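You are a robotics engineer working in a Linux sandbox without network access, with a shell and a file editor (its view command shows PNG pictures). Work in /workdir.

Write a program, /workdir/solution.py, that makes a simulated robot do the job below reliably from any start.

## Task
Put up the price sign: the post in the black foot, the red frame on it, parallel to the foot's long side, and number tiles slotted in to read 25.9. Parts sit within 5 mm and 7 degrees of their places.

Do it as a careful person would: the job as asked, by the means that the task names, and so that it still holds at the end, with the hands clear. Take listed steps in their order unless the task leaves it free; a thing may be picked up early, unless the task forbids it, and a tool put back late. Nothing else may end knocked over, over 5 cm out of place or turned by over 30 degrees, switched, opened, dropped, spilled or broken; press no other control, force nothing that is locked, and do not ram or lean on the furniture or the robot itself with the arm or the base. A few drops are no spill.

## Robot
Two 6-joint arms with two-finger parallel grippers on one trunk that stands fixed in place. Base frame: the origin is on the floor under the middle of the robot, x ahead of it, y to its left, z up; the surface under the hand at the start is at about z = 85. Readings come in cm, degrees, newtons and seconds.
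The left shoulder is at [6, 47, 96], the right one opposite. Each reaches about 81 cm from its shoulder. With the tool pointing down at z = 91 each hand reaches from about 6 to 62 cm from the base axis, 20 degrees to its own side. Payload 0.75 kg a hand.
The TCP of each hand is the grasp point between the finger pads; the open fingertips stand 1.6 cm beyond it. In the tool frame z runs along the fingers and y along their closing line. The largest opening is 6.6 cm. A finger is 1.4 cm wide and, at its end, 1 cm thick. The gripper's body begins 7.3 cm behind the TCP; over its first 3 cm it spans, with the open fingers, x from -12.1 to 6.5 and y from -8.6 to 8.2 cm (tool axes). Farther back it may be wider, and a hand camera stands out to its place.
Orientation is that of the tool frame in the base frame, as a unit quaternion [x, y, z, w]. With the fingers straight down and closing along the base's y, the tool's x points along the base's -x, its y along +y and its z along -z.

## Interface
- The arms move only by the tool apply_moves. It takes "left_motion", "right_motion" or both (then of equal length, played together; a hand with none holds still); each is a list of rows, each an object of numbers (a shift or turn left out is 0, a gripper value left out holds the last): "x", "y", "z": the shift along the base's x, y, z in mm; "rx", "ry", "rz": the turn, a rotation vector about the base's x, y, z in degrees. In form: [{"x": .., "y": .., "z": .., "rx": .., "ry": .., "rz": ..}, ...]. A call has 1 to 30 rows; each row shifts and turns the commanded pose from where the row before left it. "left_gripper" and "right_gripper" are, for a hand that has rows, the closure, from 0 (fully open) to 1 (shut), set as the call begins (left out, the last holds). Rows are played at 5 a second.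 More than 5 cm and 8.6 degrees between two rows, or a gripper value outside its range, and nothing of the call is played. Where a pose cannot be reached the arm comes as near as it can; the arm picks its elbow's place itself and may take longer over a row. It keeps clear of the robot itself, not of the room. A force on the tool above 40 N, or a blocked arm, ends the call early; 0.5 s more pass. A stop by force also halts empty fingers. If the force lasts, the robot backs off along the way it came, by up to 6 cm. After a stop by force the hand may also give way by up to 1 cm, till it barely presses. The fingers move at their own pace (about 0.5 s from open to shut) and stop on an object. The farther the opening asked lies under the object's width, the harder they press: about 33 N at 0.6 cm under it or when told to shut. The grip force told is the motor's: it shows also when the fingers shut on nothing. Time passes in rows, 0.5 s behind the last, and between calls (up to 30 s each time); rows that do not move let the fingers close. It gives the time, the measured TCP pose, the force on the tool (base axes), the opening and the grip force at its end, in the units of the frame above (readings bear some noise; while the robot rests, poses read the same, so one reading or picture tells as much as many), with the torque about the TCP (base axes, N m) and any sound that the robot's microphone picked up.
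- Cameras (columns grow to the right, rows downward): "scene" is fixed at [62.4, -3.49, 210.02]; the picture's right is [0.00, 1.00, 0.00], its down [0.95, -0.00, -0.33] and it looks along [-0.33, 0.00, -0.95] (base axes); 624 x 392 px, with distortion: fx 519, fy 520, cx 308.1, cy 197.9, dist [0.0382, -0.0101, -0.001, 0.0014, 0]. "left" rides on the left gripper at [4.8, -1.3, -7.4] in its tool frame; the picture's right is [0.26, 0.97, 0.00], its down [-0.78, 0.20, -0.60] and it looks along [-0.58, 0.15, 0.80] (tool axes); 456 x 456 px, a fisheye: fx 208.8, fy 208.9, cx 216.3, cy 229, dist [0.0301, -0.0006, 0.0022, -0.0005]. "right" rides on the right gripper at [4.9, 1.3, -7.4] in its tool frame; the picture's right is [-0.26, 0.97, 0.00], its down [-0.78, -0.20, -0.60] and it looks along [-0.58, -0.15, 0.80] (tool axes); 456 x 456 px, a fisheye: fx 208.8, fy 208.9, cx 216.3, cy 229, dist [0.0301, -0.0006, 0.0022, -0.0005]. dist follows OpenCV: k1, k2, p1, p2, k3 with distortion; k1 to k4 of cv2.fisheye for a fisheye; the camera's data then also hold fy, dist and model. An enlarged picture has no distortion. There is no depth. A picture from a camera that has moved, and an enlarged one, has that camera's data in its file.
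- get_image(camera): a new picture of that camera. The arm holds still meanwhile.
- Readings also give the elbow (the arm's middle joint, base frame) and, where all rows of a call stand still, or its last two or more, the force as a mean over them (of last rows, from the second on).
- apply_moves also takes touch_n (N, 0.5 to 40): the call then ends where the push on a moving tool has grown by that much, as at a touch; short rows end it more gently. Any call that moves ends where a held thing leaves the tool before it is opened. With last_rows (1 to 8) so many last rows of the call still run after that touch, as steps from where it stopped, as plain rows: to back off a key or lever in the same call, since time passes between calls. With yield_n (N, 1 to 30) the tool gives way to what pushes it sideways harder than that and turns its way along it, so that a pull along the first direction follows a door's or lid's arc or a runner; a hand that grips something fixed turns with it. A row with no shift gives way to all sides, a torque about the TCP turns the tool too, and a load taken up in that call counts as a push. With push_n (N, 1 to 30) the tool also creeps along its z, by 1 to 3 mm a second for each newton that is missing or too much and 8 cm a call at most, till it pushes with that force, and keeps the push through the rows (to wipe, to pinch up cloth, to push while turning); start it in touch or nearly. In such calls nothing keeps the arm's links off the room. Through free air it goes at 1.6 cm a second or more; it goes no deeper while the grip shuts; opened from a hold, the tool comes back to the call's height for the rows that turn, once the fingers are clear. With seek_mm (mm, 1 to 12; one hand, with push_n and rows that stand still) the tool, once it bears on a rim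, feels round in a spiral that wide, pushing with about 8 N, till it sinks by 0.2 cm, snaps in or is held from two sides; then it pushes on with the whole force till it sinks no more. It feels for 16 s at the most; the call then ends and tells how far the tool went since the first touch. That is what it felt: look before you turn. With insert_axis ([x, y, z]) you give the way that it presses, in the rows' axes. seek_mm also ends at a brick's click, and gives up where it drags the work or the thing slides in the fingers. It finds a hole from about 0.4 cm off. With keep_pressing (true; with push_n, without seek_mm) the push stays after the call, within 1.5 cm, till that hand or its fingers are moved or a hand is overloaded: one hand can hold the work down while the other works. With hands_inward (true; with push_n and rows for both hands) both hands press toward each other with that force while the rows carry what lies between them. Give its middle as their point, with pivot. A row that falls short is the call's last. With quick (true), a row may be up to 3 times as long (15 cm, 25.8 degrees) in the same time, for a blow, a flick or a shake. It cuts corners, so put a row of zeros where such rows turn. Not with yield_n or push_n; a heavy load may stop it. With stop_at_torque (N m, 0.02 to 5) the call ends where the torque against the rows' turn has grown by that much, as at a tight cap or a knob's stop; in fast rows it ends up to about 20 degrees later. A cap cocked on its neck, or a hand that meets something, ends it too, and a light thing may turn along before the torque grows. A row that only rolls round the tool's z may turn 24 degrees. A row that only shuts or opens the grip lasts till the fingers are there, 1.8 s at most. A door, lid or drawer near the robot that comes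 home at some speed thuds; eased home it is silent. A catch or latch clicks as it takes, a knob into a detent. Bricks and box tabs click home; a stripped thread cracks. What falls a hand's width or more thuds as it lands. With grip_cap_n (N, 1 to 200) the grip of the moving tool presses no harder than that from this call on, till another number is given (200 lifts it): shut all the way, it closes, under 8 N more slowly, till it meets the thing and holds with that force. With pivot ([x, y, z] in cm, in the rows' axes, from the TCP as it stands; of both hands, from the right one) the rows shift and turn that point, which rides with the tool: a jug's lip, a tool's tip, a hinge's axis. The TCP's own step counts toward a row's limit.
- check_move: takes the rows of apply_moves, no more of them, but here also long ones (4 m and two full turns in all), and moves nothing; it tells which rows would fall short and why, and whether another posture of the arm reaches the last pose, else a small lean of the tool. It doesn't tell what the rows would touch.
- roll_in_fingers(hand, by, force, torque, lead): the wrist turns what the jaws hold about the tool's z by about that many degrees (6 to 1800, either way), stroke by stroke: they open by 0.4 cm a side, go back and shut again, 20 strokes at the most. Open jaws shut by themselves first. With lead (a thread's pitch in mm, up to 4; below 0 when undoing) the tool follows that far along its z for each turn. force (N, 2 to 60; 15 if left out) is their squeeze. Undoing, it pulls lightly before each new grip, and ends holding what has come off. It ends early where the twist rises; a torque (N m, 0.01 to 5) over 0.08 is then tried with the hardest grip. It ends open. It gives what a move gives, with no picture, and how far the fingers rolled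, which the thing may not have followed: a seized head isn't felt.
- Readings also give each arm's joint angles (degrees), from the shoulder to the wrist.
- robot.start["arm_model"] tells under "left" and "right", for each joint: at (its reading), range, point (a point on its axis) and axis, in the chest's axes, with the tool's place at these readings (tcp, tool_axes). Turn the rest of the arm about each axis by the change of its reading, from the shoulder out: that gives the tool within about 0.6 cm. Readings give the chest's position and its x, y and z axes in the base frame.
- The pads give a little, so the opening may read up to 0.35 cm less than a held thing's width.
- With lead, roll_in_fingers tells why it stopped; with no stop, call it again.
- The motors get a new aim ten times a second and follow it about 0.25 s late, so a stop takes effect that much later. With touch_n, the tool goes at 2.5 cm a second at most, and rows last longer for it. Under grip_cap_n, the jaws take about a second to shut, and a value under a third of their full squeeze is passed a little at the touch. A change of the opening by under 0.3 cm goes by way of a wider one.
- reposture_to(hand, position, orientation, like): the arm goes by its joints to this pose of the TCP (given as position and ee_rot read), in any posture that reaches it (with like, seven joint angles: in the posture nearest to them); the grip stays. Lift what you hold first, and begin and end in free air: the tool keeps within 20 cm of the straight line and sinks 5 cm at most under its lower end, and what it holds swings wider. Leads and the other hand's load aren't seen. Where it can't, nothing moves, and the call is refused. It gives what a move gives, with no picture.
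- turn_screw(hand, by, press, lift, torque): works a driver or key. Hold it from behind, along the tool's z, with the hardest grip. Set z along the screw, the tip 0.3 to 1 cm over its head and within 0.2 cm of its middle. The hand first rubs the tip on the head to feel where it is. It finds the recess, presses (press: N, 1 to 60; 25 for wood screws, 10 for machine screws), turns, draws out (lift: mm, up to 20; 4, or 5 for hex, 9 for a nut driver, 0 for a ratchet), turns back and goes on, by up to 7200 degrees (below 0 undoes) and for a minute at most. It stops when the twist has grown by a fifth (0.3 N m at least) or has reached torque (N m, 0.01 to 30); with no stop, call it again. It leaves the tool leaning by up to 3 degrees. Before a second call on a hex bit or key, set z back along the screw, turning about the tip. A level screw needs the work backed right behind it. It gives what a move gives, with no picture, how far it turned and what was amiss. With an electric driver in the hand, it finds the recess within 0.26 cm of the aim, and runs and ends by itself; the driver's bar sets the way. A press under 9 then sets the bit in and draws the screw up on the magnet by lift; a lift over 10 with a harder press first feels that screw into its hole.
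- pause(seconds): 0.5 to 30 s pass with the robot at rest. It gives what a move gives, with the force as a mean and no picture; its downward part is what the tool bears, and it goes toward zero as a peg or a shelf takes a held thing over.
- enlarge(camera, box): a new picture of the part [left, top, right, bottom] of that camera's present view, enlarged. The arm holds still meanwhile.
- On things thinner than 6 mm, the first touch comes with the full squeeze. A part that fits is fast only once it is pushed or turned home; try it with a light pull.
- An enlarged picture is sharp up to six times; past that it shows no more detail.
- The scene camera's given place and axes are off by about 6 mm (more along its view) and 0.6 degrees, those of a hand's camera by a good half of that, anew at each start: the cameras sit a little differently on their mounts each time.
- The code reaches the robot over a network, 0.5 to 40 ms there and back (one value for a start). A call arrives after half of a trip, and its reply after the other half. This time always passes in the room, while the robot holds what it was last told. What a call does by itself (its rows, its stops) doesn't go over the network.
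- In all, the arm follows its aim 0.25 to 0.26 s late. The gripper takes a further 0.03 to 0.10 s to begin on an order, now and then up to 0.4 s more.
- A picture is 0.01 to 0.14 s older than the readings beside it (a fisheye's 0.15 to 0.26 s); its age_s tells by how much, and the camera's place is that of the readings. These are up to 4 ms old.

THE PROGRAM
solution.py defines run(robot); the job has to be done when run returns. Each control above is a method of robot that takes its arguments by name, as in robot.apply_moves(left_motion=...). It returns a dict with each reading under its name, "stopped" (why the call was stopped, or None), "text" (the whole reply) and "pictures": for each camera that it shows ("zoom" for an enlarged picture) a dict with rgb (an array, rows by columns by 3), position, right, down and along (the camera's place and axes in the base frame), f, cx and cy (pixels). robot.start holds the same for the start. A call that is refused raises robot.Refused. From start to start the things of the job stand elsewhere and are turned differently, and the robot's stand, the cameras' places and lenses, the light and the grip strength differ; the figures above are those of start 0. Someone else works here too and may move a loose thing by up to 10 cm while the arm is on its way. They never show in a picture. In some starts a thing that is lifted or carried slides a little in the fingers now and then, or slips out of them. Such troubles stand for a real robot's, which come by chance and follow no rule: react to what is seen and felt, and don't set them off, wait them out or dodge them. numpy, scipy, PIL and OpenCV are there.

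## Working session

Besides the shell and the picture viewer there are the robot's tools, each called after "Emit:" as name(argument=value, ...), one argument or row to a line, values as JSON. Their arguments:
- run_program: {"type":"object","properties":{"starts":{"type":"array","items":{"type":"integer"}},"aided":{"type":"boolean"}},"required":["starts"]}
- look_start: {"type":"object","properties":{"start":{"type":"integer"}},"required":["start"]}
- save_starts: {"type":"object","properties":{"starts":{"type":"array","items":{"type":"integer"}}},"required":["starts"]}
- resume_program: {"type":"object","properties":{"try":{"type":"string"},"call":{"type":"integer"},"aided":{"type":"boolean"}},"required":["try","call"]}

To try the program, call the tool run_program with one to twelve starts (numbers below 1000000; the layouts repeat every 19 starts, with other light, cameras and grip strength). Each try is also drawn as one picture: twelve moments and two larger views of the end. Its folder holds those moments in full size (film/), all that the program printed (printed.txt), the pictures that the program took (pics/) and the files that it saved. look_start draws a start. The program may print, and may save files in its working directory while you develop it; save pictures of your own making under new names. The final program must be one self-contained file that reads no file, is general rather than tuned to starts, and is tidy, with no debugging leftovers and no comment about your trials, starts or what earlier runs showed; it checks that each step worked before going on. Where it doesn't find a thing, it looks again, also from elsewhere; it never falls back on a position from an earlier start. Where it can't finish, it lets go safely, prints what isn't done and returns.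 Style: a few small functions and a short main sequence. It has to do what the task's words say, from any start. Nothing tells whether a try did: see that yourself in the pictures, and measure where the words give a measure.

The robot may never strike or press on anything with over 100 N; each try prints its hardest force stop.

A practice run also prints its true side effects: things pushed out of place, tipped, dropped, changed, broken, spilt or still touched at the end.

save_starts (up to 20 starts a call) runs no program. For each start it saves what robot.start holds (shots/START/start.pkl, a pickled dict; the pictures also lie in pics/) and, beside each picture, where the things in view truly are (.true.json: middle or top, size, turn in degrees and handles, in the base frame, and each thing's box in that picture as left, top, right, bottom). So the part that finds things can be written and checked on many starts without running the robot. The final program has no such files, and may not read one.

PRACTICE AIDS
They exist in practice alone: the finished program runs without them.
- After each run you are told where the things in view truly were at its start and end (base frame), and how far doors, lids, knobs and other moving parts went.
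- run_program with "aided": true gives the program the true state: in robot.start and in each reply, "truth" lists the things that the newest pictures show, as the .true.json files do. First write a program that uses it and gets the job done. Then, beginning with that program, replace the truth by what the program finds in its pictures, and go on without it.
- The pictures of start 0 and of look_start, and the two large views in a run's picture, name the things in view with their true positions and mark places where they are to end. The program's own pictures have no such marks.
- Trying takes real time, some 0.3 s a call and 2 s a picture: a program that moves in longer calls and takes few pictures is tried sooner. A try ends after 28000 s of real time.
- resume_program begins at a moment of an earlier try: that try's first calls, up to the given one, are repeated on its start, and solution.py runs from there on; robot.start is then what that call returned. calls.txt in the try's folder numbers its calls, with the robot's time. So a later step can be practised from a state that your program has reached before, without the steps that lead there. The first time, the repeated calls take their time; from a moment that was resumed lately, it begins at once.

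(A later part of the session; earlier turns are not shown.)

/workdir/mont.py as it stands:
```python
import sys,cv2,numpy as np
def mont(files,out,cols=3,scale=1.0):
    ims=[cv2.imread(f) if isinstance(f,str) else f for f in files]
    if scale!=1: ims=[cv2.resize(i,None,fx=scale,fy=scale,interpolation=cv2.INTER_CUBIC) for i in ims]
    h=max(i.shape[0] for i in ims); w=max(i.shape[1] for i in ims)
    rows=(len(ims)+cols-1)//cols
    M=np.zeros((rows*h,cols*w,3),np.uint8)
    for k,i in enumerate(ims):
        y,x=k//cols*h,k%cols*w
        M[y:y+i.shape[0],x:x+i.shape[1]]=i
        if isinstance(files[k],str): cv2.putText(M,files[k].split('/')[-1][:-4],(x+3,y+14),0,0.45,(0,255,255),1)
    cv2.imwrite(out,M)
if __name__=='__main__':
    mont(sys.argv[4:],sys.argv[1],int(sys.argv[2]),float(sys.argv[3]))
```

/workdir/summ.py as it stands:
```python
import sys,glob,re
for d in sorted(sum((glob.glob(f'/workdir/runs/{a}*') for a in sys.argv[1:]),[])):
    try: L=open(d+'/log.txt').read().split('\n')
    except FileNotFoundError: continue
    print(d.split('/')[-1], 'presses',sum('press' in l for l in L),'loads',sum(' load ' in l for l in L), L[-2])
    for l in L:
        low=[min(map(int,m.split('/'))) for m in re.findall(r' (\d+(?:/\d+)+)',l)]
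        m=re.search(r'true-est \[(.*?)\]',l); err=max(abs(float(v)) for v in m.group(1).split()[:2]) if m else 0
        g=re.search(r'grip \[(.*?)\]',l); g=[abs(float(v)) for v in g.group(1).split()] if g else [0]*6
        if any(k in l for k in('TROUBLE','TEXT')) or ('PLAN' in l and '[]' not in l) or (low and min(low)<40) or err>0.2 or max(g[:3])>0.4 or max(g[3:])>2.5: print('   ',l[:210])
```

Emit:
run_program(
  starts=[121,126,128,129,130,131,132,133,134,135,136,137],
  aided=true,
)

```text
start 121: the program ran to its end; ended at 680 s after 307 calls; force stops 0; side effects: none; picture: runs/041_start121/film.png
truly, at the start (base frame, cm): sign foot middle [31.6, 3.8, 86.9], turned -27.0 degrees; sign post middle [39.9, -17.6, 91.1], turned -97.0 degrees; price frame middle [44.6, -1.8, 88.8], turned -102.0 degrees; number two tile middle [34.9, -35.1, 88.9], turned -97.0 degrees; number five tile middle [42.0, -23.5, 88.9], turned -97.0 degrees; number nine tile middle [40.5, -35.8, 88.9], turned -97.0 degrees; power switch middle [52.7, 15.5, 90.0], turned to 10.0 degrees (shut -10.0, open 10.0); clear key middle [57.5, 13.0, 89.9], slid to -0.0 (shut 0.0, open 0.3); number eight tile middle [36.4, -22.8, 88.9], turned -97.0 degrees; print key middle [57.5, 18.0, 89.9], slid to -0.0 (shut 0.0, open 0.3); number one tile middle [35.7, -29.0, 88.9], turned -97.0 degrees; tile holder middle [38.7, -27.3, 86.2], turned -97.0 degrees; number four tile middle [41.2, -29.6, 88.9], turned -97.0 degrees; right bench drawer middle [42.2, -73.9, 69.1], slid to 0.0 (shut 0.0, open 38.0); price station middle [66.5, 6.5, 95.7], turned -90.0 degrees; right-foot black cat slipper middle [67.0, -78.5, 89.4], turned -88.0 degrees
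truly, at the end (base frame, cm): sign foot middle [31.4, -0.1, 86.9], turned -2.0 degrees; sign post middle [31.4, 0.0, 91.7], turned -2.0 degrees; price frame middle [31.4, 0.0, 98.6], turned 176.0 degrees; number two tile middle [34.6, -0.3, 101.1], turned 176.0 degrees; number five tile middle [30.2, 0.0, 101.1], turned 176.0 degrees; number nine tile middle [25.1, 0.3, 101.1], turned 176.0 degrees; number one tile middle [35.6, -29.0, 88.9], turned -97.0 degrees; number four tile middle [41.2, -29.6, 88.9], turned -97.0 degrees; number eight tile middle [36.3, -22.8, 88.9], turned -97.0 degrees; tile holder middle [38.6, -27.3, 86.2], turned -97.0 degrees
truly, parts that move: power switch turns from -10 (shut) to 10 (open) degrees: 10 at the start, 10 to 10 on the way, 10 at the end; clear key slides from 0 (shut) to 3 (open) mm: -0 at the start, -0 to -0 on the way, -0 at the end; print key slides from 0 (shut) to 3 (open) mm: -0 at the start, -0 to -0 on the way, -0 at the end; right bench drawer slides from 0 (shut) to 380 (open) mm: 0 at the start, 0 to 0 on the way, 0 at the end; left bench drawer slides from 0 (shut) to 380 (open) mm: 0 at the start, 0 to 0 on the way, 0 at the end; printer lid turns from 0 (shut) to 105 (open) degrees: -0 at the start, -0 to -0 on the way, -0 at the end

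start 126: the program ran to its end; ended at 534 s after 255 calls; force stops 0; side effects: none; picture: runs/041_start126/film.png
truly, at the start (base frame, cm): sign foot middle [41.6, -8.3, 86.9], turned -101.0 degrees; sign post middle [54.0, -26.1, 91.1], turned -96.0 degrees; price frame middle [45.9, 6.0, 88.8], turned -179.0 degrees; number two tile middle [49.5, -43.8, 88.9], turned -96.0 degrees; number five tile middle [56.3, -32.0, 88.9], turned -96.0 degrees; number nine tile middle [55.1, -44.3, 88.9], turned -96.0 degrees; number eight tile middle [50.7, -31.4, 88.9], turned -96.0 degrees; number one tile middle [50.1, -37.6, 88.9], turned -96.0 degrees; tile holder middle [53.1, -35.9, 86.2], turned -96.0 degrees; number four tile middle [55.7, -38.1, 88.9], turned -96.0 degrees; power switch middle [62.7, 10.5, 90.0], turned to 10.0 degrees (shut -10.0, open 10.0); left bench drawer middle [52.2, -31.2, 69.1], slid to 0.0 (shut 0.0, open 38.0); right-foot cream plush mule middle [77.0, -27.6, 88.8], turned -87.0 degrees; clear key middle [67.5, 8.0, 89.9], slid to -0.0 (shut 0.0, open 0.3); print key middle [67.5, 13.0, 89.9], slid to -0.0 (shut 0.0, open 0.3); left-foot cream plush mule middle [77.0, -39.9, 88.7], turned -93.0 degrees
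truly, at the end (base frame, cm): sign foot middle [41.6, -8.3, 86.9], turned -101.0 degrees; sign post middle [41.6, -8.3, 91.7], turned -11.0 degrees; price frame middle [41.6, -8.3, 98.6], turned -101.0 degrees; number two tile middle [42.1, -5.1, 101.1], turned -101.0 degrees; number five tile middle [41.3, -9.4, 101.1], turned -101.0 degrees; number nine tile middle [40.4, -14.4, 101.1], turned -100.0 degrees; number one tile middle [50.0, -37.6, 88.9], turned -96.0 degrees; number eight tile middle [50.6, -31.4, 88.9], turned -96.0 degrees
truly, parts that move: power switch turns from -10 (shut) to 10 (open) degrees: 10 at the start, 10 to 10 on the way, 10 at the end; left bench drawer slides from 0 (shut) to 380 (open) mm: 0 at the start, 0 to 0 on the way, 0 at the end; clear key slides from 0 (shut) to 3 (open) mm: -0 at the start, -0 to -0 on the way, -0 at the end; print key slides from 0 (shut) to 3 (open) mm: -0 at the start, -0 to -0 on the way, -0 at the end; printer lid turns from 0 (shut) to 105 (open) degrees: -0 at the start, -0 to -0 on the way, -0 at the end; right bench drawer slides from 0 (shut) to 380 (open) mm: 0 at the start, 0 to 0 on the way, 0 at the end

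start 128: the program ran to its end; ended at 706 s after 321 calls; force stops 0; side effects: none; picture: runs/041_start128/film.png
truly, at the start (base frame, cm): sign foot middle [49.2, 10.0, 86.9], turned 154.0 degrees; sign post middle [47.4, -5.3, 91.1], turned -105.0 degrees; price frame middle [37.6, 11.6, 88.8], turned 86.0 degrees; number two tile middle [39.9, -21.9, 88.9], turned -105.0 degrees; number five tile middle [48.6, -11.4, 88.9], turned -105.0 degrees; number nine tile middle [45.3, -23.4, 88.9], turned -105.0 degrees; number eight tile middle [43.2, -9.9, 88.9], turned -105.0 degrees; number one tile middle [41.6, -15.9, 88.9], turned -105.0 degrees; power switch middle [62.7, 30.5, 90.0], turned to 10.0 degrees (shut -10.0, open 10.0); tile holder middle [44.8, -14.7, 86.2], turned -105.0 degrees; number four tile middle [47.0, -17.4, 88.9], turned -105.0 degrees; right bench drawer middle [52.2, -58.9, 69.1], slid to 0.0 (shut 0.0, open 38.0); clear key middle [67.5, 28.0, 89.9], slid to -0.0 (shut 0.0, open 0.3); print key middle [67.5, 33.0, 89.9], slid to -0.0 (shut 0.0, open 0.3)
truly, at the end (base frame, cm): sign foot middle [39.0, 4.1, 86.9], turned 70.0 degrees; sign post middle [39.0, 4.1, 91.7], turned -110.0 degrees; price frame middle [39.0, 4.1, 98.6], turned -110.0 degrees; number two tile middle [40.1, 7.1, 101.1], turned -110.0 degrees; number five tile middle [38.6, 3.0, 101.1], turned -110.0 degrees; number nine tile middle [36.8, -1.8, 101.1], turned -110.0 degrees
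truly, parts that move: power switch turns from -10 (shut) to 10 (open) degrees: 10 at the start, 10 to 10 on the way, 10 at the end; right bench drawer slides from 0 (shut) to 380 (open) mm: 0 at the start, 0 to 0 on the way, 0 at the end; clear key slides from 0 (shut) to 3 (open) mm: -0 at the start, -0 to -0 on the way, -0 at the end; print key slides from 0 (shut) to 3 (open) mm: -0 at the start, -0 to -0 on the way, -0 at the end; left bench drawer slides from 0 (shut) to 380 (open) mm: 0 at the start, 0 to 0 on the way, 0 at the end

start 129: the program ran to its end; ended at 619 s after 281 calls; force stops 0; side effects: none; picture: runs/041_start129/film.png
truly, at the start (base frame, cm): sign foot middle [43.4, 0.4, 86.9], turned 164.0 degrees; sign post middle [41.4, -12.3, 91.1], turned -82.0 degrees; price frame middle [46.0, 18.8, 88.8], turned -122.0 degrees; number two tile middle [41.1, -30.5, 88.9], turned -82.0 degrees; number five tile middle [44.9, -17.5, 88.9], turned -82.0 degrees; number nine tile middle [46.7, -29.7, 88.9], turned -82.0 degrees; number eight tile middle [39.4, -18.3, 88.9], turned -82.0 degrees; number one tile middle [40.3, -24.4, 88.9], turned -82.0 degrees; number four tile middle [45.8, -23.6, 88.9], turned -82.0 degrees; tile holder middle [42.7, -22.0, 86.2], turned -82.0 degrees; power switch middle [62.7, 25.5, 90.0], turned to 10.0 degrees (shut -10.0, open 10.0); clear key middle [67.5, 23.0, 89.9], slid to -0.0 (shut 0.0, open 0.3); left bench drawer middle [52.2, -16.2, 69.1], slid to 0.0 (shut 0.0, open 38.0); print key middle [67.5, 28.0, 89.9], slid to -0.0 (shut 0.0, open 0.3)
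truly, at the end (base frame, cm): sign foot middle [43.8, -3.2, 86.9], turned -169.0 degrees; sign post middle [43.8, -3.2, 91.7], turned -79.0 degrees; price frame middle [43.7, -3.2, 98.6], turned -169.0 degrees; number two tile middle [46.9, -2.6, 101.1], turned -169.0 degrees; number five tile middle [42.7, -3.4, 101.1], turned -169.0 degrees; number nine tile middle [37.6, -4.4, 101.1], turned -169.0 degrees; number one tile middle [40.2, -24.4, 88.9], turned -82.0 degrees; number eight tile middle [39.3, -18.3, 88.9], turned -82.0 degrees; number four tile middle [45.7, -23.6, 88.9], turned -82.0 degrees; tile holder middle [42.7, -22.0, 86.2], turned -82.0 degrees
truly, parts that move: power switch turns from -10 (shut) to 10 (open) degrees: 10 at the start, 10 to 10 on the way, 10 at the end; clear key slides from 0 (shut) to 3 (open) mm: -0 at the start, -0 to -0 on the way, -0 at the end; left bench drawer slides from 0 (shut) to 380 (open) mm: 0 at the start, 0 to 0 on the way, 0 at the end; print key slides from 0 (shut) to 3 (open) mm: -0 at the start, -0 to -0 on the way, -0 at the end; printer lid turns from 0 (shut) to 105 (open) degrees: -0 at the start, -0 to -0 on the way, -0 at the end

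start 130: the program ran to its end; ended at 672 s after 309 calls; force stops 0; side effects: none; picture: runs/041_start130/film.png
truly, at the start (base frame, cm): sign foot middle [49.9, 0.4, 86.9], turned 33.0 degrees; sign post middle [48.8, -17.3, 91.1], turned -98.0 degrees; price frame middle [48.9, 20.1, 88.8], turned 24.0 degrees; number two tile middle [43.4, -34.7, 88.9], turned -98.0 degrees; number five tile middle [50.8, -23.3, 88.9], turned -98.0 degrees; number nine tile middle [48.9, -35.5, 88.9], turned -98.0 degrees; power switch middle [62.7, 20.5, 90.0], turned to 10.0 degrees (shut -10.0, open 10.0); right bench drawer middle [52.2, -68.9, 69.1], slid to 0.0 (shut 0.0, open 38.0); number eight tile middle [45.2, -22.4, 88.9], turned -98.0 degrees
truly, at the end (base frame, cm): sign foot middle [41.9, 0.4, 86.9], turned 78.0 degrees; sign post middle [41.9, 0.4, 91.7], turned -12.0 degrees; price frame middle [41.9, 0.4, 98.6], turned -102.0 degrees; number two tile middle [42.6, 3.7, 101.1], turned -102.0 degrees; number five tile middle [41.7, -0.6, 101.1], turned -102.0 degrees; number nine tile middle [40.7, -5.6, 101.1], turned -102.0 degrees; number one tile middle [44.3, -28.6, 88.9], turned -98.0 degrees; number four tile middle [49.8, -29.4, 88.9], turned -98.0 degrees; number eight tile middle [45.2, -22.4, 88.9], turned -98.0 degrees; tile holder middle [47.4, -27.0, 86.2], turned -98.0 degrees
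truly, parts that move: power switch turns from -10 (shut) to 10 (open) degrees: 10 at the start, 10 to 10 on the way, 10 at the end; right bench drawer slides from 0 (shut) to 380 (open) mm: 0 at the start, 0 to 0 on the way, 0 at the end; clear key slides from 0 (shut) to 3 (open) mm: -0 at the start, -0 to -0 on the way, -0 at the end; print key slides from 0 (shut) to 3 (open) mm: -0 at the start, -0 to -0 on the way, -0 at the end; left bench drawer slides from 0 (shut) to 380 (open) mm: 0 at the start, 0 to 0 on the way, 0 at the end; printer lid turns from 0 (shut) to 105 (open) degrees: -0 at the start, -0 to -0 on the way, -0 at the end
Setback: the post is not seen in its place

start 131: the program ran to its end; ended at 638 s after 298 calls; force stops 0; side effects: none; picture: runs/041_start131/film.png
truly, at the start (base frame, cm): sign foot middle [37.8, 0.6, 86.9], turned -6.0 degrees; sign post middle [44.9, -12.6, 91.1], turned -103.0 degrees; price frame middle [37.1, 14.8, 88.8], turned -177.0 degrees; number two tile middle [38.2, -29.5, 88.9], turned -103.0 degrees; number five tile middle [46.4, -18.7, 88.9], turned -103.0 degrees; number nine tile middle [43.6, -30.8, 88.9], turned -103.0 degrees; number eight tile middle [40.9, -17.4, 88.9], turned -103.0 degrees; number one tile middle [39.5, -23.5, 88.9], turned -103.0 degrees; number four tile middle [45.0, -24.7, 88.9], turned -103.0 degrees; tile holder middle [42.7, -22.2, 86.2], turned -103.0 degrees; power switch middle [52.7, 25.5, 90.0], turned to 10.0 degrees (shut -10.0, open 10.0); clear key middle [57.5, 23.0, 89.9], slid to -0.0 (shut 0.0, open 0.3); print key middle [57.5, 28.0, 89.9], slid to -0.0 (shut 0.0, open 0.3); left bench drawer middle [42.2, -16.2, 69.1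], slid to 0.0 (shut 0.0, open 38.0); right-foot cream plush mule middle [67.0, -12.6, 88.8], turned -87.0 degrees; left-foot cream plush mule middle [67.0, -24.9, 88.7], turned -93.0 degrees
truly, at the end (base frame, cm): sign foot middle [34.7, -1.7, 86.9], turned 7.0 degrees; sign post middle [34.7, -1.7, 91.7], turned 7.0 degrees; price frame middle [34.7, -1.8, 98.6], turned -173.0 degrees; number two tile middle [37.9, -1.3, 101.1], turned -173.0 degrees; number five tile middle [33.6, -1.9, 101.1], turned -173.0 degrees; number nine tile middle [28.5, -2.5, 101.1], turned -173.0 degrees; number one tile middle [39.3, -23.5, 88.9], turned -103.0 degrees; number four tile middle [44.8, -24.7, 88.9], turned -103.0 degrees; tile holder middle [42.5, -22.2, 86.2], turned -103.0 degrees; number eight tile middle [40.7, -17.4, 88.9], turned -103.0 degrees
truly, parts that move: power switch turns from -10 (shut) to 10 (open) degrees: 10 at the start, 10 to 10 on the way, 10 at the end; clear key slides from 0 (shut) to 3 (open) mm: -0 at the start, -0 to -0 on the way, -0 at the end; print key slides from 0 (shut) to 3 (open) mm: -0 at the start, -0 to -0 on the way, -0 at the end; left bench drawer slides from 0 (shut) to 380 (open) mm: 0 at the start, 0 to 0 on the way, 0 at the end; printer lid turns from 0 (shut) to 105 (open) degrees: -0 at the start, -0 to -0 on the way, -0 at the end

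start 132: the program ran to its end; ended at 652 s after 293 calls; force stops 0; side effects: none; picture: runs/041_start132/film.png
truly, at the start (base frame, cm): sign foot middle [37.0, 1.0, 86.9], turned -178.0 degrees; sign post middle [37.4, -13.1, 91.1], turned -83.0 degrees; price frame middle [38.7, 25.2, 88.8], turned -162.0 degrees; number two tile middle [37.0, -31.3, 88.9], turned -83.0 degrees; number five tile middle [40.9, -18.2, 88.9], turned -83.0 degrees; number nine tile middle [42.6, -30.5, 88.9], turned -83.0 degrees; power switch middle [52.7, 25.5, 90.0], turned to 10.0 degrees (shut -10.0, open 10.0); number eight tile middle [35.4, -19.0, 88.9], turned -83.0 degrees; right-foot black cat slipper middle [67.0, -68.5, 89.4], turned -88.0 degrees; clear key middle [57.5, 23.0, 89.9], slid to -0.0 (shut 0.0, open 0.3); left-foot black cat slipper middle [67.0, -80.3, 89.4], turned -91.0 degrees; print key middle [57.5, 28.0, 89.9], slid to -0.0 (shut 0.0, open 0.3); right-foot grey fur-lined slipper middle [67.0, -53.2, 89.6], turned 104.0 degrees; delivery tray middle [67.5, -86.5, 88.5], turned -90.0 degrees; number one tile middle [36.2, -25.1, 88.9], turned -83.0 degrees; right-foot pink corduroy mule middle [67.0, -92.3, 89.1], turned -89.0 degrees
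truly, at the end (base frame, cm): sign foot middle [34.9, -2.5, 86.9], turned -178.0 degrees; sign post middle [34.9, -2.5, 91.7], turned 2.0 degrees; price frame middle [34.9, -2.5, 98.6], turned -178.0 degrees; number two tile middle [38.2, -2.4, 101.1], turned -178.0 degrees; number five tile middle [33.8, -2.6, 101.1], turned -178.0 degrees; number nine tile middle [28.7, -2.7, 101.1], turned -179.0 degrees; number one tile middle [36.1, -25.2, 88.9], turned -82.0 degrees; number four tile middle [41.7, -24.4, 88.9], turned -82.0 degrees; number eight tile middle [35.3, -19.0, 88.9], turned -82.0 degrees; tile holder middle [38.7, -22.8, 86.2], turned -82.0 degrees
truly, parts that move: power switch turns from -10 (shut) to 10 (open) degrees: 10 at the start, 10 to 10 on the way, 10 at the end; clear key slides from 0 (shut) to 3 (open) mm: -0 at the start, -0 to -0 on the way, -0 at the end; print key slides from 0 (shut) to 3 (open) mm: -0 at the start, -0 to -0 on the way, -0 at the end; left bench drawer slides from 0 (shut) to 380 (open) mm: 0 at the start, 0 to 0 on the way, 0 at the end; printer lid turns from 0 (shut) to 105 (open) degrees: -0 at the start, -0 to -0 on the way, -0 at the end

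start 133: the program ran to its end; ended at 612 s after 281 calls; force stops 0; side effects: none; picture: runs/041_start133/film.png
truly, at the start (base frame, cm): sign foot middle [33.4, 2.4, 86.9], turned 90.0 degrees; sign post middle [31.7, -12.1, 91.1], turned -72.0 degrees; price frame middle [36.3, 19.0, 88.8], turned 3.0 degrees; number two tile middle [34.5, -30.1, 88.9], turned -72.0 degrees; number five tile middle [36.0, -16.6, 88.9], turned -72.0 degrees; number nine tile middle [39.8, -28.4, 88.9], turned -72.0 degrees; number eight tile middle [30.7, -18.3, 88.9], turned -72.0 degrees; number one tile middle [32.6, -24.2, 88.9], turned -72.0 degrees; number four tile middle [37.9, -22.5, 88.9], turned -72.0 degrees; power switch middle [52.7, 20.5, 90.0], turned to 10.0 degrees (shut -10.0, open 10.0); tile holder middle [34.7, -21.4, 86.2], turned -72.0 degrees; clear key middle [57.5, 18.0, 89.9], slid to -0.0 (shut 0.0, open 0.3); print key middle [57.5, 23.0, 89.9], slid to -0.0 (shut 0.0, open 0.3); price station middle [66.5, 11.5, 95.7], turned -90.0 degrees; left bench drawer middle [42.2, -21.2, 69.1], slid to 0.0 (shut 0.0, open 38.0)
truly, at the end (base frame, cm): sign foot middle [33.4, 2.4, 86.9], turned 90.0 degrees; sign post middle [33.4, 2.4, 91.7], turned 0.0 degrees; price frame middle [33.4, 2.4, 98.6], turned -90.0 degrees; number two tile middle [33.4, 5.7, 101.1], turned -90.0 degrees; number five tile middle [33.3, 1.3, 101.1], turned -90.0 degrees; number nine tile middle [33.4, -3.9, 101.1], turned -90.0 degrees; number one tile middle [32.5, -24.3, 88.9], turned -72.0 degrees; number four tile middle [37.8, -22.5, 88.9], turned -72.0 degrees; number eight tile middle [30.6, -18.4, 88.9], turned -72.0 degrees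; tile holder middle [34.5, -21.5, 86.2], turned -72.0 degrees
truly, parts that move: power switch turns from -10 (shut) to 10 (open) degrees: 10 at the start, 10 to 10 on the way, 10 at the end; clear key slides from 0 (shut) to 3 (open) mm: -0 at the start, -0 to -0 on the way, -0 at the end; print key slides from 0 (shut) to 3 (open) mm: -0 at the start, -0 to -0 on the way, -0 at the end; left bench drawer slides from 0 (shut) to 380 (open) mm: 0 at the start, 0 to 0 on the way, 0 at the end; printer lid turns from 0 (shut) to 105 (open) degrees: -0 at the start, -0 to -0 on the way, -0 at the end

start 134: the program ran to its end; ended at 607 s after 284 calls; force stops 0; side effects: none; picture: runs/041_start134/film.png
truly, at the start (base frame, cm): sign foot middle [39.3, -0.8, 86.9], turned 47.0 degrees; sign post middle [31.0, -16.5, 91.1], turned -85.0 degrees; price frame middle [39.1, 18.7, 88.8], turned -80.0 degrees; number two tile middle [29.6, -34.7, 88.9], turned -85.0 degrees; number five tile middle [34.2, -21.9, 88.9], turned -85.0 degrees; number nine tile middle [35.2, -34.2, 88.9], turned -85.0 degrees; number eight tile middle [28.6, -22.3, 88.9], turned -85.0 degrees; number four tile middle [34.7, -28.0, 88.9], turned -85.0 degrees; number one tile middle [29.1, -28.5, 88.9], turned -85.0 degrees; power switch middle [52.7, 20.5, 90.0], turned to 10.0 degrees (shut -10.0, open 10.0); tile holder middle [31.8, -26.3, 86.2], turned -85.0 degrees; clear key middle [57.5, 18.0, 89.9], slid to -0.0 (shut 0.0, open 0.3); print key middle [57.5, 23.0, 89.9], slid to -0.0 (shut 0.0, open 0.3); price station middle [66.5, 11.5, 95.7], turned -90.0 degrees; right-foot cream plush mule middle [67.0, -17.6, 88.8], turned -87.0 degrees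; left-foot cream plush mule middle [67.0, -29.9, 88.7], turned -93.0 degrees
truly, at the end (base frame, cm): sign foot middle [33.4, 2.1, 86.9], turned 45.0 degrees; sign post middle [33.4, 2.1, 91.7], turned -45.0 degrees; price frame middle [33.4, 2.1, 98.6], turned -135.0 degrees; number two tile middle [35.6, 4.5, 101.1], turned -135.0 degrees; number five tile middle [32.6, 1.3, 101.1], turned -135.0 degrees; number nine tile middle [29.0, -2.3, 101.1], turned -135.0 degrees; number one tile middle [29.1, -28.5, 88.9], turned -85.0 degrees; number four tile middle [34.7, -28.0, 88.9], turned -85.0 degrees; number eight tile middle [28.6, -22.3, 88.9], turned -85.0 degrees; tile holder middle [31.7, -26.3, 86.2], turned -85.0 degrees
truly, parts that move: power switch turns from -10 (shut) to 10 (open) degrees: 10 at the start, 10 to 10 on the way, 10 at the end; clear key slides from 0 (shut) to 3 (open) mm: -0 at the start, -0 to -0 on the way, -0 at the end; print key slides from 0 (shut) to 3 (open) mm: -0 at the start, -0 to -0 on the way, -0 at the end; left bench drawer slides from 0 (shut) to 380 (open) mm: 0 at the start, 0 to 0 on the way, 0 at the end; printer lid turns from 0 (shut) to 105 (open) degrees: -0 at the start, -0 to -0 on the way, -0 at the end; right bench drawer slides from 0 (shut) to 380 (open) mm: 0 at the start, 0 to 0 on the way, 0 at the end
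Setback: the foot is not where it was

start 135: the program ran to its end; ended at 618 s after 282 calls; force stops 0; side effects: none; picture: runs/041_start135/film.png
truly, at the start (base frame, cm): sign foot middle [38.8, 0.5, 86.9], turned 86.0 degrees; sign post middle [36.9, -15.0, 91.1], turned -82.0 degrees; price frame middle [39.4, 22.1, 88.8], turned -47.0 degrees; number two tile middle [36.7, -33.2, 88.9], turned -82.0 degrees; number five tile middle [40.4, -20.1, 88.9], turned -82.0 degrees; number nine tile middle [42.2, -32.4, 88.9], turned -82.0 degrees; number eight tile middle [34.9, -20.9, 88.9], turned -82.0 degrees; number one tile middle [35.8, -27.1, 88.9], turned -82.0 degrees; number four tile middle [41.3, -26.3, 88.9], turned -82.0 degrees; tile holder middle [38.3, -24.7, 86.2], turned -82.0 degrees; power switch middle [52.7, 25.5, 90.0], turned to 10.0 degrees (shut -10.0, open 10.0); clear key middle [57.5, 23.0, 89.9], slid to -0.0 (shut 0.0, open 0.3); print key middle [57.5, 28.0, 89.9], slid to -0.0 (shut 0.0, open 0.3); right-foot cream plush mule middle [67.0, -12.6, 88.8], turned -87.0 degrees; left bench drawer middle [42.2, -16.2, 69.1], slid to 0.0 (shut 0.0, open 38.0); left-foot cream plush mule middle [67.0, -25.0, 88.7], turned -93.0 degrees
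truly, at the end (base frame, cm): sign foot middle [38.8, 0.5, 86.9], turned 86.0 degrees; sign post middle [38.8, 0.5, 91.7], turned -4.0 degrees; price frame middle [38.8, 0.5, 98.6], turned -94.0 degrees; number two tile middle [38.9, 3.7, 101.1], turned -94.0 degrees; number five tile middle [38.6, -0.7, 101.1], turned -94.0 degrees; number nine tile middle [38.3, -5.8, 101.1], turned -94.0 degrees; number one tile middle [35.8, -27.1, 88.9], turned -82.0 degrees; number four tile middle [41.3, -26.3, 88.9], turned -82.0 degrees; number eight tile middle [34.9, -21.0, 88.9], turned -82.0 degrees; tile holder middle [38.2, -24.7, 86.2], turned -82.0 degrees
truly, parts that move: power switch turns from -10 (shut) to 10 (open) degrees: 10 at the start, 10 to 10 on the way, 10 at the end; clear key slides from 0 (shut) to 3 (open) mm: -0 at the start, -0 to -0 on the way, -0 at the end; print key slides from 0 (shut) to 3 (open) mm: -0 at the start, -0 to -0 on the way, -0 at the end; left bench drawer slides from 0 (shut) to 380 (open) mm: 0 at the start, 0 to 0 on the way, 0 at the end; printer lid turns from 0 (shut) to 105 (open) degrees: -0 at the start, -0 to -0 on the way, -0 at the end; right bench drawer slides from 0 (shut) to 380 (open) mm: 0 at the start, 0 to 0 on the way, 0 at the end

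start 136: the program ran to its end; ended at 554 s after 268 calls; force stops 0; side effects: none; picture: runs/041_start136/film.png
truly, at the start (base frame, cm): sign foot middle [35.0, -7.7, 86.9], turned -164.0 degrees; sign post middle [43.8, -26.6, 91.1], turned -101.0 degrees; price frame middle [39.9, 7.6, 88.8], turned 28.0 degrees; number two tile middle [37.5, -43.7, 88.9], turned -101.0 degrees; number five tile middle [45.4, -32.7, 88.9], turned -101.0 degrees; number nine tile middle [43.0, -44.8, 88.9], turned -101.0 degrees; number one tile middle [38.7, -37.6, 88.9], turned -101.0 degrees; number eight tile middle [40.0, -31.6, 88.9], turned -101.0 degrees; number four tile middle [44.2, -38.7, 88.9], turned -101.0 degrees; tile holder middle [41.9, -36.2, 86.2], turned -101.0 degrees; power switch middle [52.7, 10.5, 90.0], turned to 10.0 degrees (shut -10.0, open 10.0); left-foot cream plush mule middle [67.0, -39.9, 88.7], turned -93.0 degrees; right-foot cream plush mule middle [67.0, -27.6, 88.8], turned -87.0 degrees; clear key middle [57.5, 8.0, 89.9], slid to -0.0 (shut 0.0, open 0.3); print key middle [57.5, 13.0, 89.9], slid to -0.0 (shut 0.0, open 0.3); left bench drawer middle [42.2, -31.2, 69.1], slid to 0.0 (shut 0.0, open 38.0)
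truly, at the end (base frame, cm): sign foot middle [35.0, -7.7, 86.9], turned -164.0 degrees; sign post middle [35.0, -7.6, 91.7], turned 16.0 degrees; price frame middle [35.0, -7.7, 98.6], turned 15.0 degrees; number two tile middle [31.8, -8.6, 101.1], turned 15.0 degrees; number five tile middle [36.0, -7.4, 101.1], turned 15.0 degrees; number nine tile middle [41.0, -6.1, 101.1], turned 15.0 degrees; number one tile middle [38.7, -37.6, 88.9], turned -101.0 degrees; number eight tile middle [39.9, -31.6, 88.9], turned -101.0 degrees; number four tile middle [44.2, -38.7, 88.9], turned -101.0 degrees; tile holder middle [41.9, -36.2, 86.2], turned -101.0 degrees
truly, parts that move: power switch turns from -10 (shut) to 10 (open) degrees: 10 at the start, 10 to 10 on the way, 10 at the end; clear key slides from 0 (shut) to 3 (open) mm: -0 at the start, -0 to -0 on the way, -0 at the end; print key slides from 0 (shut) to 3 (open) mm: -0 at the start, -0 to -0 on the way, -0 at the end; left bench drawer slides from 0 (shut) to 380 (open) mm: 0 at the start, 0 to 0 on the way, 0 at the end; printer lid turns from 0 (shut) to 105 (open) degrees: -0 at the start, -0 to -0 on the way, -0 at the end

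start 137: the program ran to its end; ended at 674 s after 314 calls; force stops 0; side effects: none; picture: runs/041_start137/film.png
truly, at the start (base frame, cm): sign foot middle [36.1, 0.0, 86.9], turned -17.0 degrees; sign post middle [30.7, -15.5, 91.1], turned -63.0 degrees; price frame middle [36.2, 19.2, 88.8], turned 19.0 degrees; number two tile middle [36.2, -32.9, 88.9], turned -63.0 degrees; number five tile middle [35.7, -19.3, 88.9], turned -63.0 degrees; number nine tile middle [41.3, -30.4, 88.9], turned -63.0 degrees; number eight tile middle [30.7, -21.8, 88.9], turned -63.0 degrees; number four tile middle [38.5, -24.8, 88.9], turned -63.0 degrees; number one tile middle [33.5, -27.3, 88.9], turned -63.0 degrees; tile holder middle [35.1, -24.3, 86.2], turned -63.0 degrees; power switch middle [52.7, 20.5, 90.0], turned to 10.0 degrees (shut -10.0, open 10.0); clear key middle [57.5, 18.0, 89.9], slid to -0.0 (shut 0.0, open 0.3); print key middle [57.5, 23.0, 89.9], slid to -0.0 (shut 0.0, open 0.3); price station middle [66.5, 11.5, 95.7], turned -90.0 degrees; left bench drawer middle [42.2, -21.2, 69.1], slid to 0.0 (shut 0.0, open 38.0); right-foot cream plush mule middle [67.0, -17.6, 88.8], turned -87.0 degrees
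truly, at the end (base frame, cm): sign foot middle [35.8, 7.2, 86.9], turned 44.0 degrees; sign post middle [35.8, 7.2, 91.7], turned -46.0 degrees; price frame middle [35.8, 7.1, 98.6], turned -136.0 degrees; number two tile middle [38.2, 9.4, 101.1], turned -136.0 degrees; number five tile middle [35.0, 6.4, 101.1], turned -135.0 degrees; number nine tile middle [31.3, 2.8, 101.1], turned -135.0 degrees; number one tile middle [33.4, -27.3, 88.9], turned -64.0 degrees; number eight tile middle [30.7, -21.8, 88.9], turned -64.0 degrees; number four tile middle [38.4, -24.9, 88.9], turned -64.0 degrees; tile holder middle [35.0, -24.3, 86.2], turned -64.0 degrees
truly, parts that move: power switch turns from -10 (shut) to 10 (open) degrees: 10 at the start, 10 to 10 on the way, 10 at the end; clear key slides from 0 (shut) to 3 (open) mm: -0 at the start, -0 to -0 on the way, -0 at the end; print key slides from 0 (shut) to 3 (open) mm: -0 at the start, -0 to -0 on the way, -0 at the end; left bench drawer slides from 0 (shut) to 380 (open) mm: 0 at the start, 0 to 0 on the way, 0 at the end; printer lid turns from 0 (shut) to 105 (open) degrees: -0 at the start, -0 to -0 on the way, -0 at the end; right bench drawer slides from 0 (shut) to 380 (open) mm: 0 at the start, 0 to 0 on the way, 0 at the end
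Setback: the foot is not where it was
```

```bash
cd /workdir; python summ.py 041 | cut -c1-200; grep -h " find " runs/041_*/log.txt | awk '{for(i=1;i<=NF;i++) if($i ~ /^\[[0-9.]+,$/) {print $5,$6,$(i-1); break}}' | sort | uniq -c | awk '$4<90' 
```

```text
041_start121 presses 5 loads 10 [307 680s] END cpu 110
    [49 117s] PLAN 0 [('foot', [0.0, -4.0], 26)] 3s
    [145 322s] s025 load frame off [ 0.66  0.44  2.21  2.02 -3.86 -1.48] grip [-0.01  0.01  0.22 -0.06  4.34  0.18] 84/88/94/93 45/59/97/65 true-est [ 0.10  0.20 -0.15] yaw -0 tilts 5 0
    [152 333s] s026 load frame off [-0.12 -0.06  1.03  0.27 -0.21 -0.15] grip [-0.01  0.02  0.21 -0.09  4.21  0.11] 91/75/93/100 65/56/96/62 true-est [ 0.06  0.02 -0.18] yaw -1 tilts 1 0
    [164 356s]   seated frame True share 0.99 height 0.00 true-est [ 0.04 -0.21 -0.10] yaw -0 tilts 0 0
    [189 419s] s030 load tile off [ 0.20  0.62  2.68  1.84 -2.32 -1.17] grip [ 0.42 -0.01  0.79  0.39  2.08 -0.39] 84/86/85/90 72/98/100/87 true-est [ 0.02  0.04 -0.02] yaw 0 tilts 3 0
    [198 435s] s031 load tile off [ 0.05 -0.17  1.06 -0.35  0.08  1.03] grip [ 0.43 -0.01  0.46 -0.62  1.67 -0.13] 81/80/83/77 74/85/100/85 true-est [-0.02  0.07 -0.10] yaw -1 tilts 0 0
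    [237 522s] s035 load tile off [ 0.12  0.37  2.58  2.07 -1.17 -1.46] grip [0.22 0.00 0.45 0.16 1.71 0.27] 91/87/80/75 86/88/97/100 true-est [-0.05 -0.01 -0.14] yaw 0 tilts 2 1
    [244 533s] s036 load tile off [ 0.19  0.27  1.10  0.25 -0.49  0.00] grip [ 0.25  0.00  0.62  0.18  1.69 -0.18] 82/84/81/68 71/80/100/77 true-est [-0.08 -0.04 -0.16] yaw -0 tilts 1 1
    [283 625s] s040 load tile off [-0.96  0.01  2.74  3.18  4.89 -1.06] grip [ 0.24  0.00  0.50  0.24 -4.86  0.21] 86/70/90/61 52/83/99/96 true-est [-0.03 -0.19 -0.07] yaw 1 tilts 6 0
    [290 636s] s041 load tile off [-0.00 -0.16  0.93  0.30  0.43  0.84] grip [ 0.30  0.01  0.44 -0.68 -5.23 -0.10] 90/86/85/77 65/71/100/88 true-est [ 0.02  0.07 -0.21] yaw 0 tilts 0 0
041_start126 presses 5 loads 10 [255 534s] END cpu 72
    [59 132s] s012 load post off [ 0.01 -0.23  2.90  0.41  1.78  0.25] grip [ 0.20 -0.01  0.41 -0.13 -0.51 -0.00] 100/98/98/96 90/92/95/95 true-est [-0.00  0.03 -0.19] yaw 1 tilts 2 0
    [66 140s] s013 load post off [-0.02 -0.01  0.68 -0.73  0.31  0.78] grip [ 0.12 -0.01  0.53 -0.41 -0.01 -0.60] 92/98/96/99 75/86/95/96 true-est [-0.06  0.01 -0.08] yaw 0 tilts 1 0
    [101 217s] s017 load frame off [ 0.56 -0.25  2.88 -0.99 -4.42  1.54] grip [ 0.09 -0.01  0.30  0.00  4.85  0.25] 94/95/49/0 63/89/99/83 true-est [-0.05 -0.09 -0.02] yaw 0 tilts 5 0
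    [109 230s] s018 load frame off [ 0.09 -0.20  1.45 -0.01 -0.16  0.25] grip [ 0.10  0.01  0.26 -0.44  4.62 -0.14] 92/97/86/75 94/93/100/94 true-est [-0.10  0.02 -0.20] yaw 1 tilts 0 0
    [231 477s] s032 load tile off [ 0.21  0.04  1.91 -2.35 -1.79  0.69] grip [ 0.53 -0.01  1.09 -0.38  2.20  0.49] 76/79/100/77 89/80/100/90 true-est [-0.07  0.04 -0.10] yaw 0 tilts 3 0
    [238 489s] s033 load tile off [ 0.12  0.03  1.11 -0.01 -0.12 -0.12] grip [ 0.50 -0.00  1.02 -0.42  2.53  0.49] 76/81/100/63 92/78/98/95 true-est [-0.06  0.01 -0.11] yaw 1 tilts 1 0
041_start128 presses 6 loads 10 [321 706s] END cpu 101
    [46 114s] PLAN 180 [('frame', [0.0, 12.0], 0), ('foot', [-10.0, -6.0], -85)] 12s
    [202 457s] s034 load tile off [ 0.17  0.35  2.15 -0.88 -3.72 -0.24] grip [ 0.58 -0.01  0.67 -0.68  2.58  0.07] 91/89/100/85 94/96/100/100 true-est [-0.10  0.01  0.01] yaw -1 tilts 4 0
    [211 471s] s035 load tile off [-0.05  0.02  1.06 -0.15 -0.01 -0.31] grip [ 0.56 -0.01  0.68 -0.65  2.76  0.13] 91/80/100/81 91/88/100/100 true-est [-0.04 -0.05  0.00] yaw -1 tilts 0 0
041_start129 presses 5 loads 10 [281 619s] END cpu 105
    [35 82s] PLAN 0 [('foot', [0.0, -4.0], 26)] 4s
041_start130 presses 5 loads 10 [309 672s] END cpu 102
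    [36 82s] PLAN 180 [('foot', [-8.0, 0.0], 45)] 17s
    [101 227s] TROUBLE the post is not seen in its place
041_start131 presses 5 loads 10 [298 638s] END cpu 82
    [40 88s] PLAN 0 [('foot', [-3.0, -2.0], 13)] 2s
    [46 101s] s010 look right foot [ 0.04 -0.04 -0.14 -0.57 -0.40 -0.47] 80/4
    [86 186s] s017 load post off [-0.45 -0.17  2.62  1.22  1.62  0.70] grip [ 0.63  0.01  0.56 -0.39 -1.18  0.12] 100/92/90/73 83/97/87/82 true-est [-0.14  0.09 -0.12] yaw -1 tilts 3 0
    [95 200s] s018 load post off [-0.14  0.17  1.06 -0.24  0.19  0.32] grip [ 0.59  0.00  0.61 -0.25 -1.01  0.13] 99/92/86/75 92/86/94/82 true-est [-0.13  0.09 -0.16] yaw -0 tilts 1 0
    [132 282s] s022 load frame off [ 0.56  0.05  2.52 -0.60  0.73 -1.11] grip [-0.14  0.03 -0.21  0.46 -0.08 -0.30] 87/88/90/88 80/93/98/94 true-est [ 0.06 -0.25 -0.17] yaw 0 tilts 1 0
    [155 324s]   seated frame True share 0.93 height 0.00 true-est [-0.07  0.39 -0.09] yaw -0 tilts 0 0
    [181 391s] s027 load tile off [-0.43 -0.28  3.15  2.11  2.40  0.28] grip [ 0.30 -0.01  0.44  0.23 -2.21  0.04] 93/55/91/55 94/89/99/94 true-est [0.06 0.16 0.01] yaw -0 tilts 3 0
    [229 491s] s032 load tile off [-0.34 -0.11  2.95 -0.02 -0.81  0.51] grip [ 0.30 -0.01  0.52  0.08  0.72  0.09] 94/75/88/66 98/76/95/99 true-est [-0.06  0.14 -0.12] yaw -0 tilts 3 2
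    [236 501s] s033 load tile off [-0.04  0.13  0.80  0.41  0.04 -0.22] grip [ 0.34 -0.02  0.53 -0.09  0.60  0.12] 91/75/87/62 90/83/94/99 true-est [-0.06  0.08  0.02] yaw -1 tilts 2 2
041_start132 presses 5 loads 10 [293 652s] END cpu 94
    [38 90s] PLAN 0 [('foot', [-2.0, -3.0], 0)] 1s
    [137 296s] s023 load frame off [-0.06  0.34  0.93  1.06 -0.50  0.06] grip [ 0.06  0.04  0.17  1.00 -0.31  0.01] 87/48/91/38 97/84/99/84 true-est [-0.00  0.07 -0.28] yaw -0 tilts 1 0
    [149 318s]   seated frame True share 1.00 height 0.00 true-est [-0.09  0.25 -0.10] yaw -0 tilts 0 0
    [195 424s] s029 look left foot [-0.00 -0.04 -0.10 -0.10 -0.18  0.19] 85/37
    [270 598s] s037 load tile off [-0.24  0.19  3.48  3.65 -0.46 -0.15] grip [-0.07  0.01  0.14  0.10  0.47 -0.16] 84/77/95/71 84/100/98/100 true-est [ 0.10 -0.32 -0.05] yaw 0 tilts 3 0
041_start133 presses 6 loads 12 [281 612s] END cpu 97
    [103 232s] s017 load frame off [ 0.00 -0.41  2.12 -1.85  2.07  0.30] grip [ 0.35  0.01  0.72 -0.47  0.64 -0.20] 92/96/79/95 76/84/92/89 true-est [ 0.19  0.14 -0.16] yaw 1 tilts 3 0
    [110 242s] s018 load frame off [ 0.10 -0.05  1.19  0.47 -0.00 -0.24] grip [ 0.34  0.01  0.70 -0.57  0.55 -0.18] 88/100/74/98 84/88/90/95 true-est [ 0.18  0.20 -0.24] yaw 0 tilts 1 0
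    [170 371s] s024 load tile off [ 0.41 -0.03 -0.43 -1.29 -5.03 -0.49] grip [ 0.54 -0.01  0.74 -0.76  5.20  0.23] 89/78/98/70 77/88/100/91 true-est [0.01 0.10 0.01] yaw -1 tilts 6 0
    [177 383s] s025 load tile off [ 0.11  0.04  1.28  0.21 -0.36  0.45] grip [ 0.54 -0.01  0.80 -0.77  5.42 -0.09] 91/81/100/71 92/96/98/100 true-est [-0.05  0.01 -0.01] yaw -0 tilts 1 0
041_start134 presses 5 loads 10 [284 607s] END cpu 85
    [36 82s] PLAN 0 [('foot', [0.0, -0.0], 26)] 1s
    [45 99s] TROUBLE the foot is not where it was
    [144 297s]   seated frame True share 0.92 height 0.00 true-est [ 0.00  0.22 -0.10] yaw 0 tilts 0 0
041_start135 presses 5 loads 10 [282 618s] END cpu 78
    [119 260s] s020 load frame off [-0.06  0.14  1.11 -1.09 -0.18 -0.07] grip [ 0.00  0.00  0.04  0.49  0.44 -0.02] 99/100/91/98 93/94/100/95 true-est [-0.22 -0.07 -0.06] yaw 1 tilts 0 0
    [207 451s] s029 load tile off [ 0.43 -0.52  2.83 -0.82 -1.02  0.93] grip [ 0.44  0.01  0.42 -0.52  0.48  0.10] 87/92/95/80 91/82/100/100 true-est [ 0.01 -0.01 -0.13] yaw 0 tilts 3 2
    [216 466s] s030 load tile off [ 0.08 -0.01  1.12  0.05  0.19 -0.36] grip [ 0.44  0.01  0.45 -0.21  0.35  0.22] 90/89/100/78 87/88/99/93 true-est [-0.01 -0.07 -0.11] yaw 0 tilts 2 2
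    [234 505s]   seated tile True share 1.00 height 0.00 true-est [-0.06  0.21 -0.06] yaw 1 tilts 0 0
    [279 601s]   seated tile True share 1.00 height 0.00 true-est [-0.22  0.09 -0.09] yaw 0 tilts 0 0
041_start136 presses 5 loads 10 [268 554s] END cpu 69
    [244 502s] s032 load tile off [-0.17 -0.30  2.59  1.55  0.37  0.61] grip [ 0.37  0.01  0.78 -0.45  0.24  0.19] 93/95/96/83 97/90/98/93 true-est [ 0.04 -0.06  0.13] yaw -1 tilts 1 0
    [251 512s] s033 load tile off [ 0.11  0.04  1.54 -1.63  0.08 -0.37] grip [ 0.31  0.01  0.57 -0.70  0.28  0.30] 90/92/97/75 86/87/98/93 true-est [ 0.00  0.03 -0.09] yaw 0 tilts 2 0
041_start137 presses 5 loads 10 [314 674s] END cpu 98
    [42 92s] PLAN 0 [('foot', [-3.0, -2.0], 13)] 3s
    [51 112s] TROUBLE the foot is not where it was
    [62 126s] PLAN 0 [('foot', [-4.0, -0.0], 65)] 11s
      1 holder left 52
      1 holder left 58
      1 holder left 81
      1 holder left 88
      1 holder right 61
      1 holder right 89
      1 holder scene 69
      1 holder scene 86
      1 holder scene 87
      2 holder scene 89
```

```bash
cd /workdir && grep -H " find holder" runs/041_*/log.txt | awk '{print}' | grep -v "scene .* \(9[0-9]\|100\) \[" | cut -c1-200; grep -B4 -A1 "not seen" runs/041_start130/log.txt | cut -c1-200; ls runs/041_start121/pics | grep png | head -14 | tr '\n' ' '
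```

```text
runs/041_start121/log.txt:[7 13s] s003 find holder scene [ 37.80 -26.07  86.36] x [-0.12 -0.99  0.00] z [0.00 0.00 1.00] 69 [38.7, -27.3, 86.2] -97.0 0
runs/041_start121/log.txt:[11 25s] s004 find holder left [ 38.35 -25.07  86.36] x [-0.09 -1.00  0.00] z [0.00 0.00 1.00] 52 [38.7, -27.3, 86.2] -97.0 0
runs/041_start121/log.txt:[16 42s] s005 find holder right [ 38.26 -26.24  86.36] x [-0.11 -0.99  0.00] z [0.00 0.00 1.00] 89 [38.7, -27.3, 86.2] -97.0 0
runs/041_start121/log.txt:[73 168s] s016 find holder scene [ 38.03 -26.17  86.36] x [-0.11 -0.99  0.00] z [0.00 0.00 1.00] 89 [38.7, -27.3, 86.2] -97.0 0
runs/041_start121/log.txt:[78 179s] s017 find holder left [ 38.53 -25.67  86.36] x [-0.09 -1.00  0.00] z [0.00 0.00 1.00] 81 [38.7, -27.3, 86.2] -97.0 0
runs/041_start126/log.txt:[6 10s] s003 find holder scene [ 53.94 -36.00  86.36] x [-0.10 -0.99  0.00] z [0.00 0.00 1.00] 89 [53.1, -35.9, 86.2] -96.0 0
runs/041_start128/log.txt:[6 11s] s003 find holder scene [ 45.18 -14.68  86.36] x [-0.25 -0.97  0.00] z [0.00 0.00 1.00] 77 None None None
runs/041_start128/log.txt:[10 25s] s004 find holder left [ 45.10 -14.52  86.36] x [-0.27 -0.96  0.00] z [0.00 0.00 1.00] 88 [44.8, -14.7, 86.2] -105.0 0
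runs/041_start128/log.txt:[15 42s] s005 find holder right [ 45.02 -14.81  86.36] x [-0.27 -0.96  0.00] z [0.00 0.00 1.00] 61 [44.8, -14.7, 86.2] -105.0 0
runs/041_start129/log.txt:[6 9s] s003 find holder scene [ 42.91 -22.72  86.36] x [ 0.13 -0.99  0.00] z [0.00 0.00 1.00] 87 [42.7, -22.0, 86.2] -82.0 0
runs/041_start129/log.txt:[59 132s] s014 find holder scene [ 42.91 -22.72  86.36] x [ 0.13 -0.99  0.00] z [0.00 0.00 1.00] 86 [42.7, -22.0, 86.2] -82.0 0
runs/041_start135/log.txt:[10 22s] s004 find holder left [ 43.59 -41.13  86.36] x [-0.25  0.97  0.00] z [0.00 0.00 1.00] 58 [38.3, -24.7, 86.2] -82.0 0
runs/041_start135/log.txt:[15 37s] s005 find holder right [ 38.11 -24.30  86.36] x [ 0.14 -0.99  0.00] z [0.00 0.00 1.00] 94 [38.3, -24.7, 86.2] -82.0 0
[89 204s] s018 load post off [-0.24  0.08  1.07 -0.28 -0.18 -0.28] grip [-0.04 -0.02  0.16  0.14  0.29  0.12] 97/100/65/100 81/78/93/77 true-est [ 0.05 -0.02 -0.07] yaw 0 tilts 0 0
[96 221s]   press (0.04 0.11 3.25|3) (0.02 0.13 2.14|3) (0.01 0.11 0.96|3) (0.02 0.12 0.02|4) (0.02 0.15 0.02|7)
[101 227s] s019 look left foot [0.55 0.27 0.16 1.08 0.64 0.51] 94/96
[101 227s]   seated post True share 0.94 height 0.88 true-est [ 0.02  0.08 -0.88] yaw 1 tilts 0 0
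[101 227s] TROUBLE the post is not seen in its place
[111 248s] s020 find foot scene [42.41 -0.39 87.08] x [0.21 0.98 0.00] z [0.00 0.00 1.00] 98 [41.9, 0.4, 86.9] 78.0 0
000_left.png 000_right.png 000_scene.png 006_scene.png 007_zoom.png 008_zoom.png 009_zoom.png 014_left.png 015_zoom.png 021_right.png 022_zoom.png 029_left.png 030_zoom.png 032_left.png 
```

```bash
cd /workdir && grep " find " runs/041_start135/log.txt | cut -c1-200; ls runs/041_start135/pics runs/041_start128/pics | grep png | grep -E "^00" | tr '\n' ' '; python mont.py tmp/m.jpg 3 1 runs/041_start121/pics/006_scene.png runs/041_start121/pics/009_zoom.png $(ls runs/041_start128/pics/*_scene.png | sed -n 2p) $(ls runs/041_start128/pics/*_zoom.png | sed -n 3p) $(ls runs/041_start135/pics/*_scene.png | sed -n 2p) $(ls runs/041_start135/pics/*_zoom.png | sed -n 3p)
```

```text
[4 9s] s001 find foot scene [38.36  0.96 87.08] x [0.07 1.00 0.00] z [0.00 0.00 1.00] 98 [38.8, 0.5, 86.9] 86.0 0
[5 9s] s002 find frame scene [39.64 21.94 90.58] x [ 0.68 -0.73  0.00] z [0.00 0.00 1.00] 100 [39.4, 22.1, 88.8] -47.0 0
[6 9s] s003 find holder scene [ 37.81 -24.35  86.36] x [ 0.14 -0.99  0.00] z [0.00 0.00 1.00] 91 [38.3, -24.7, 86.2] -82.0 0
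[10 22s] s004 find holder left [ 43.59 -41.13  86.36] x [-0.25  0.97  0.00] z [0.00 0.00 1.00] 58 [38.3, -24.7, 86.2] -82.0 0
[15 37s] s005 find holder right [ 38.11 -24.30  86.36] x [ 0.14 -0.99  0.00] z [0.00 0.00 1.00] 94 [38.3, -24.7, 86.2] -82.0 0
000_left.png 000_right.png 000_scene.png 004_scene.png 005_zoom.png 006_zoom.png 007_zoom.png 000_left.png 000_right.png 000_scene.png 004_scene.png 005_zoom.png 006_zoom.png 007_zoom.png 
```

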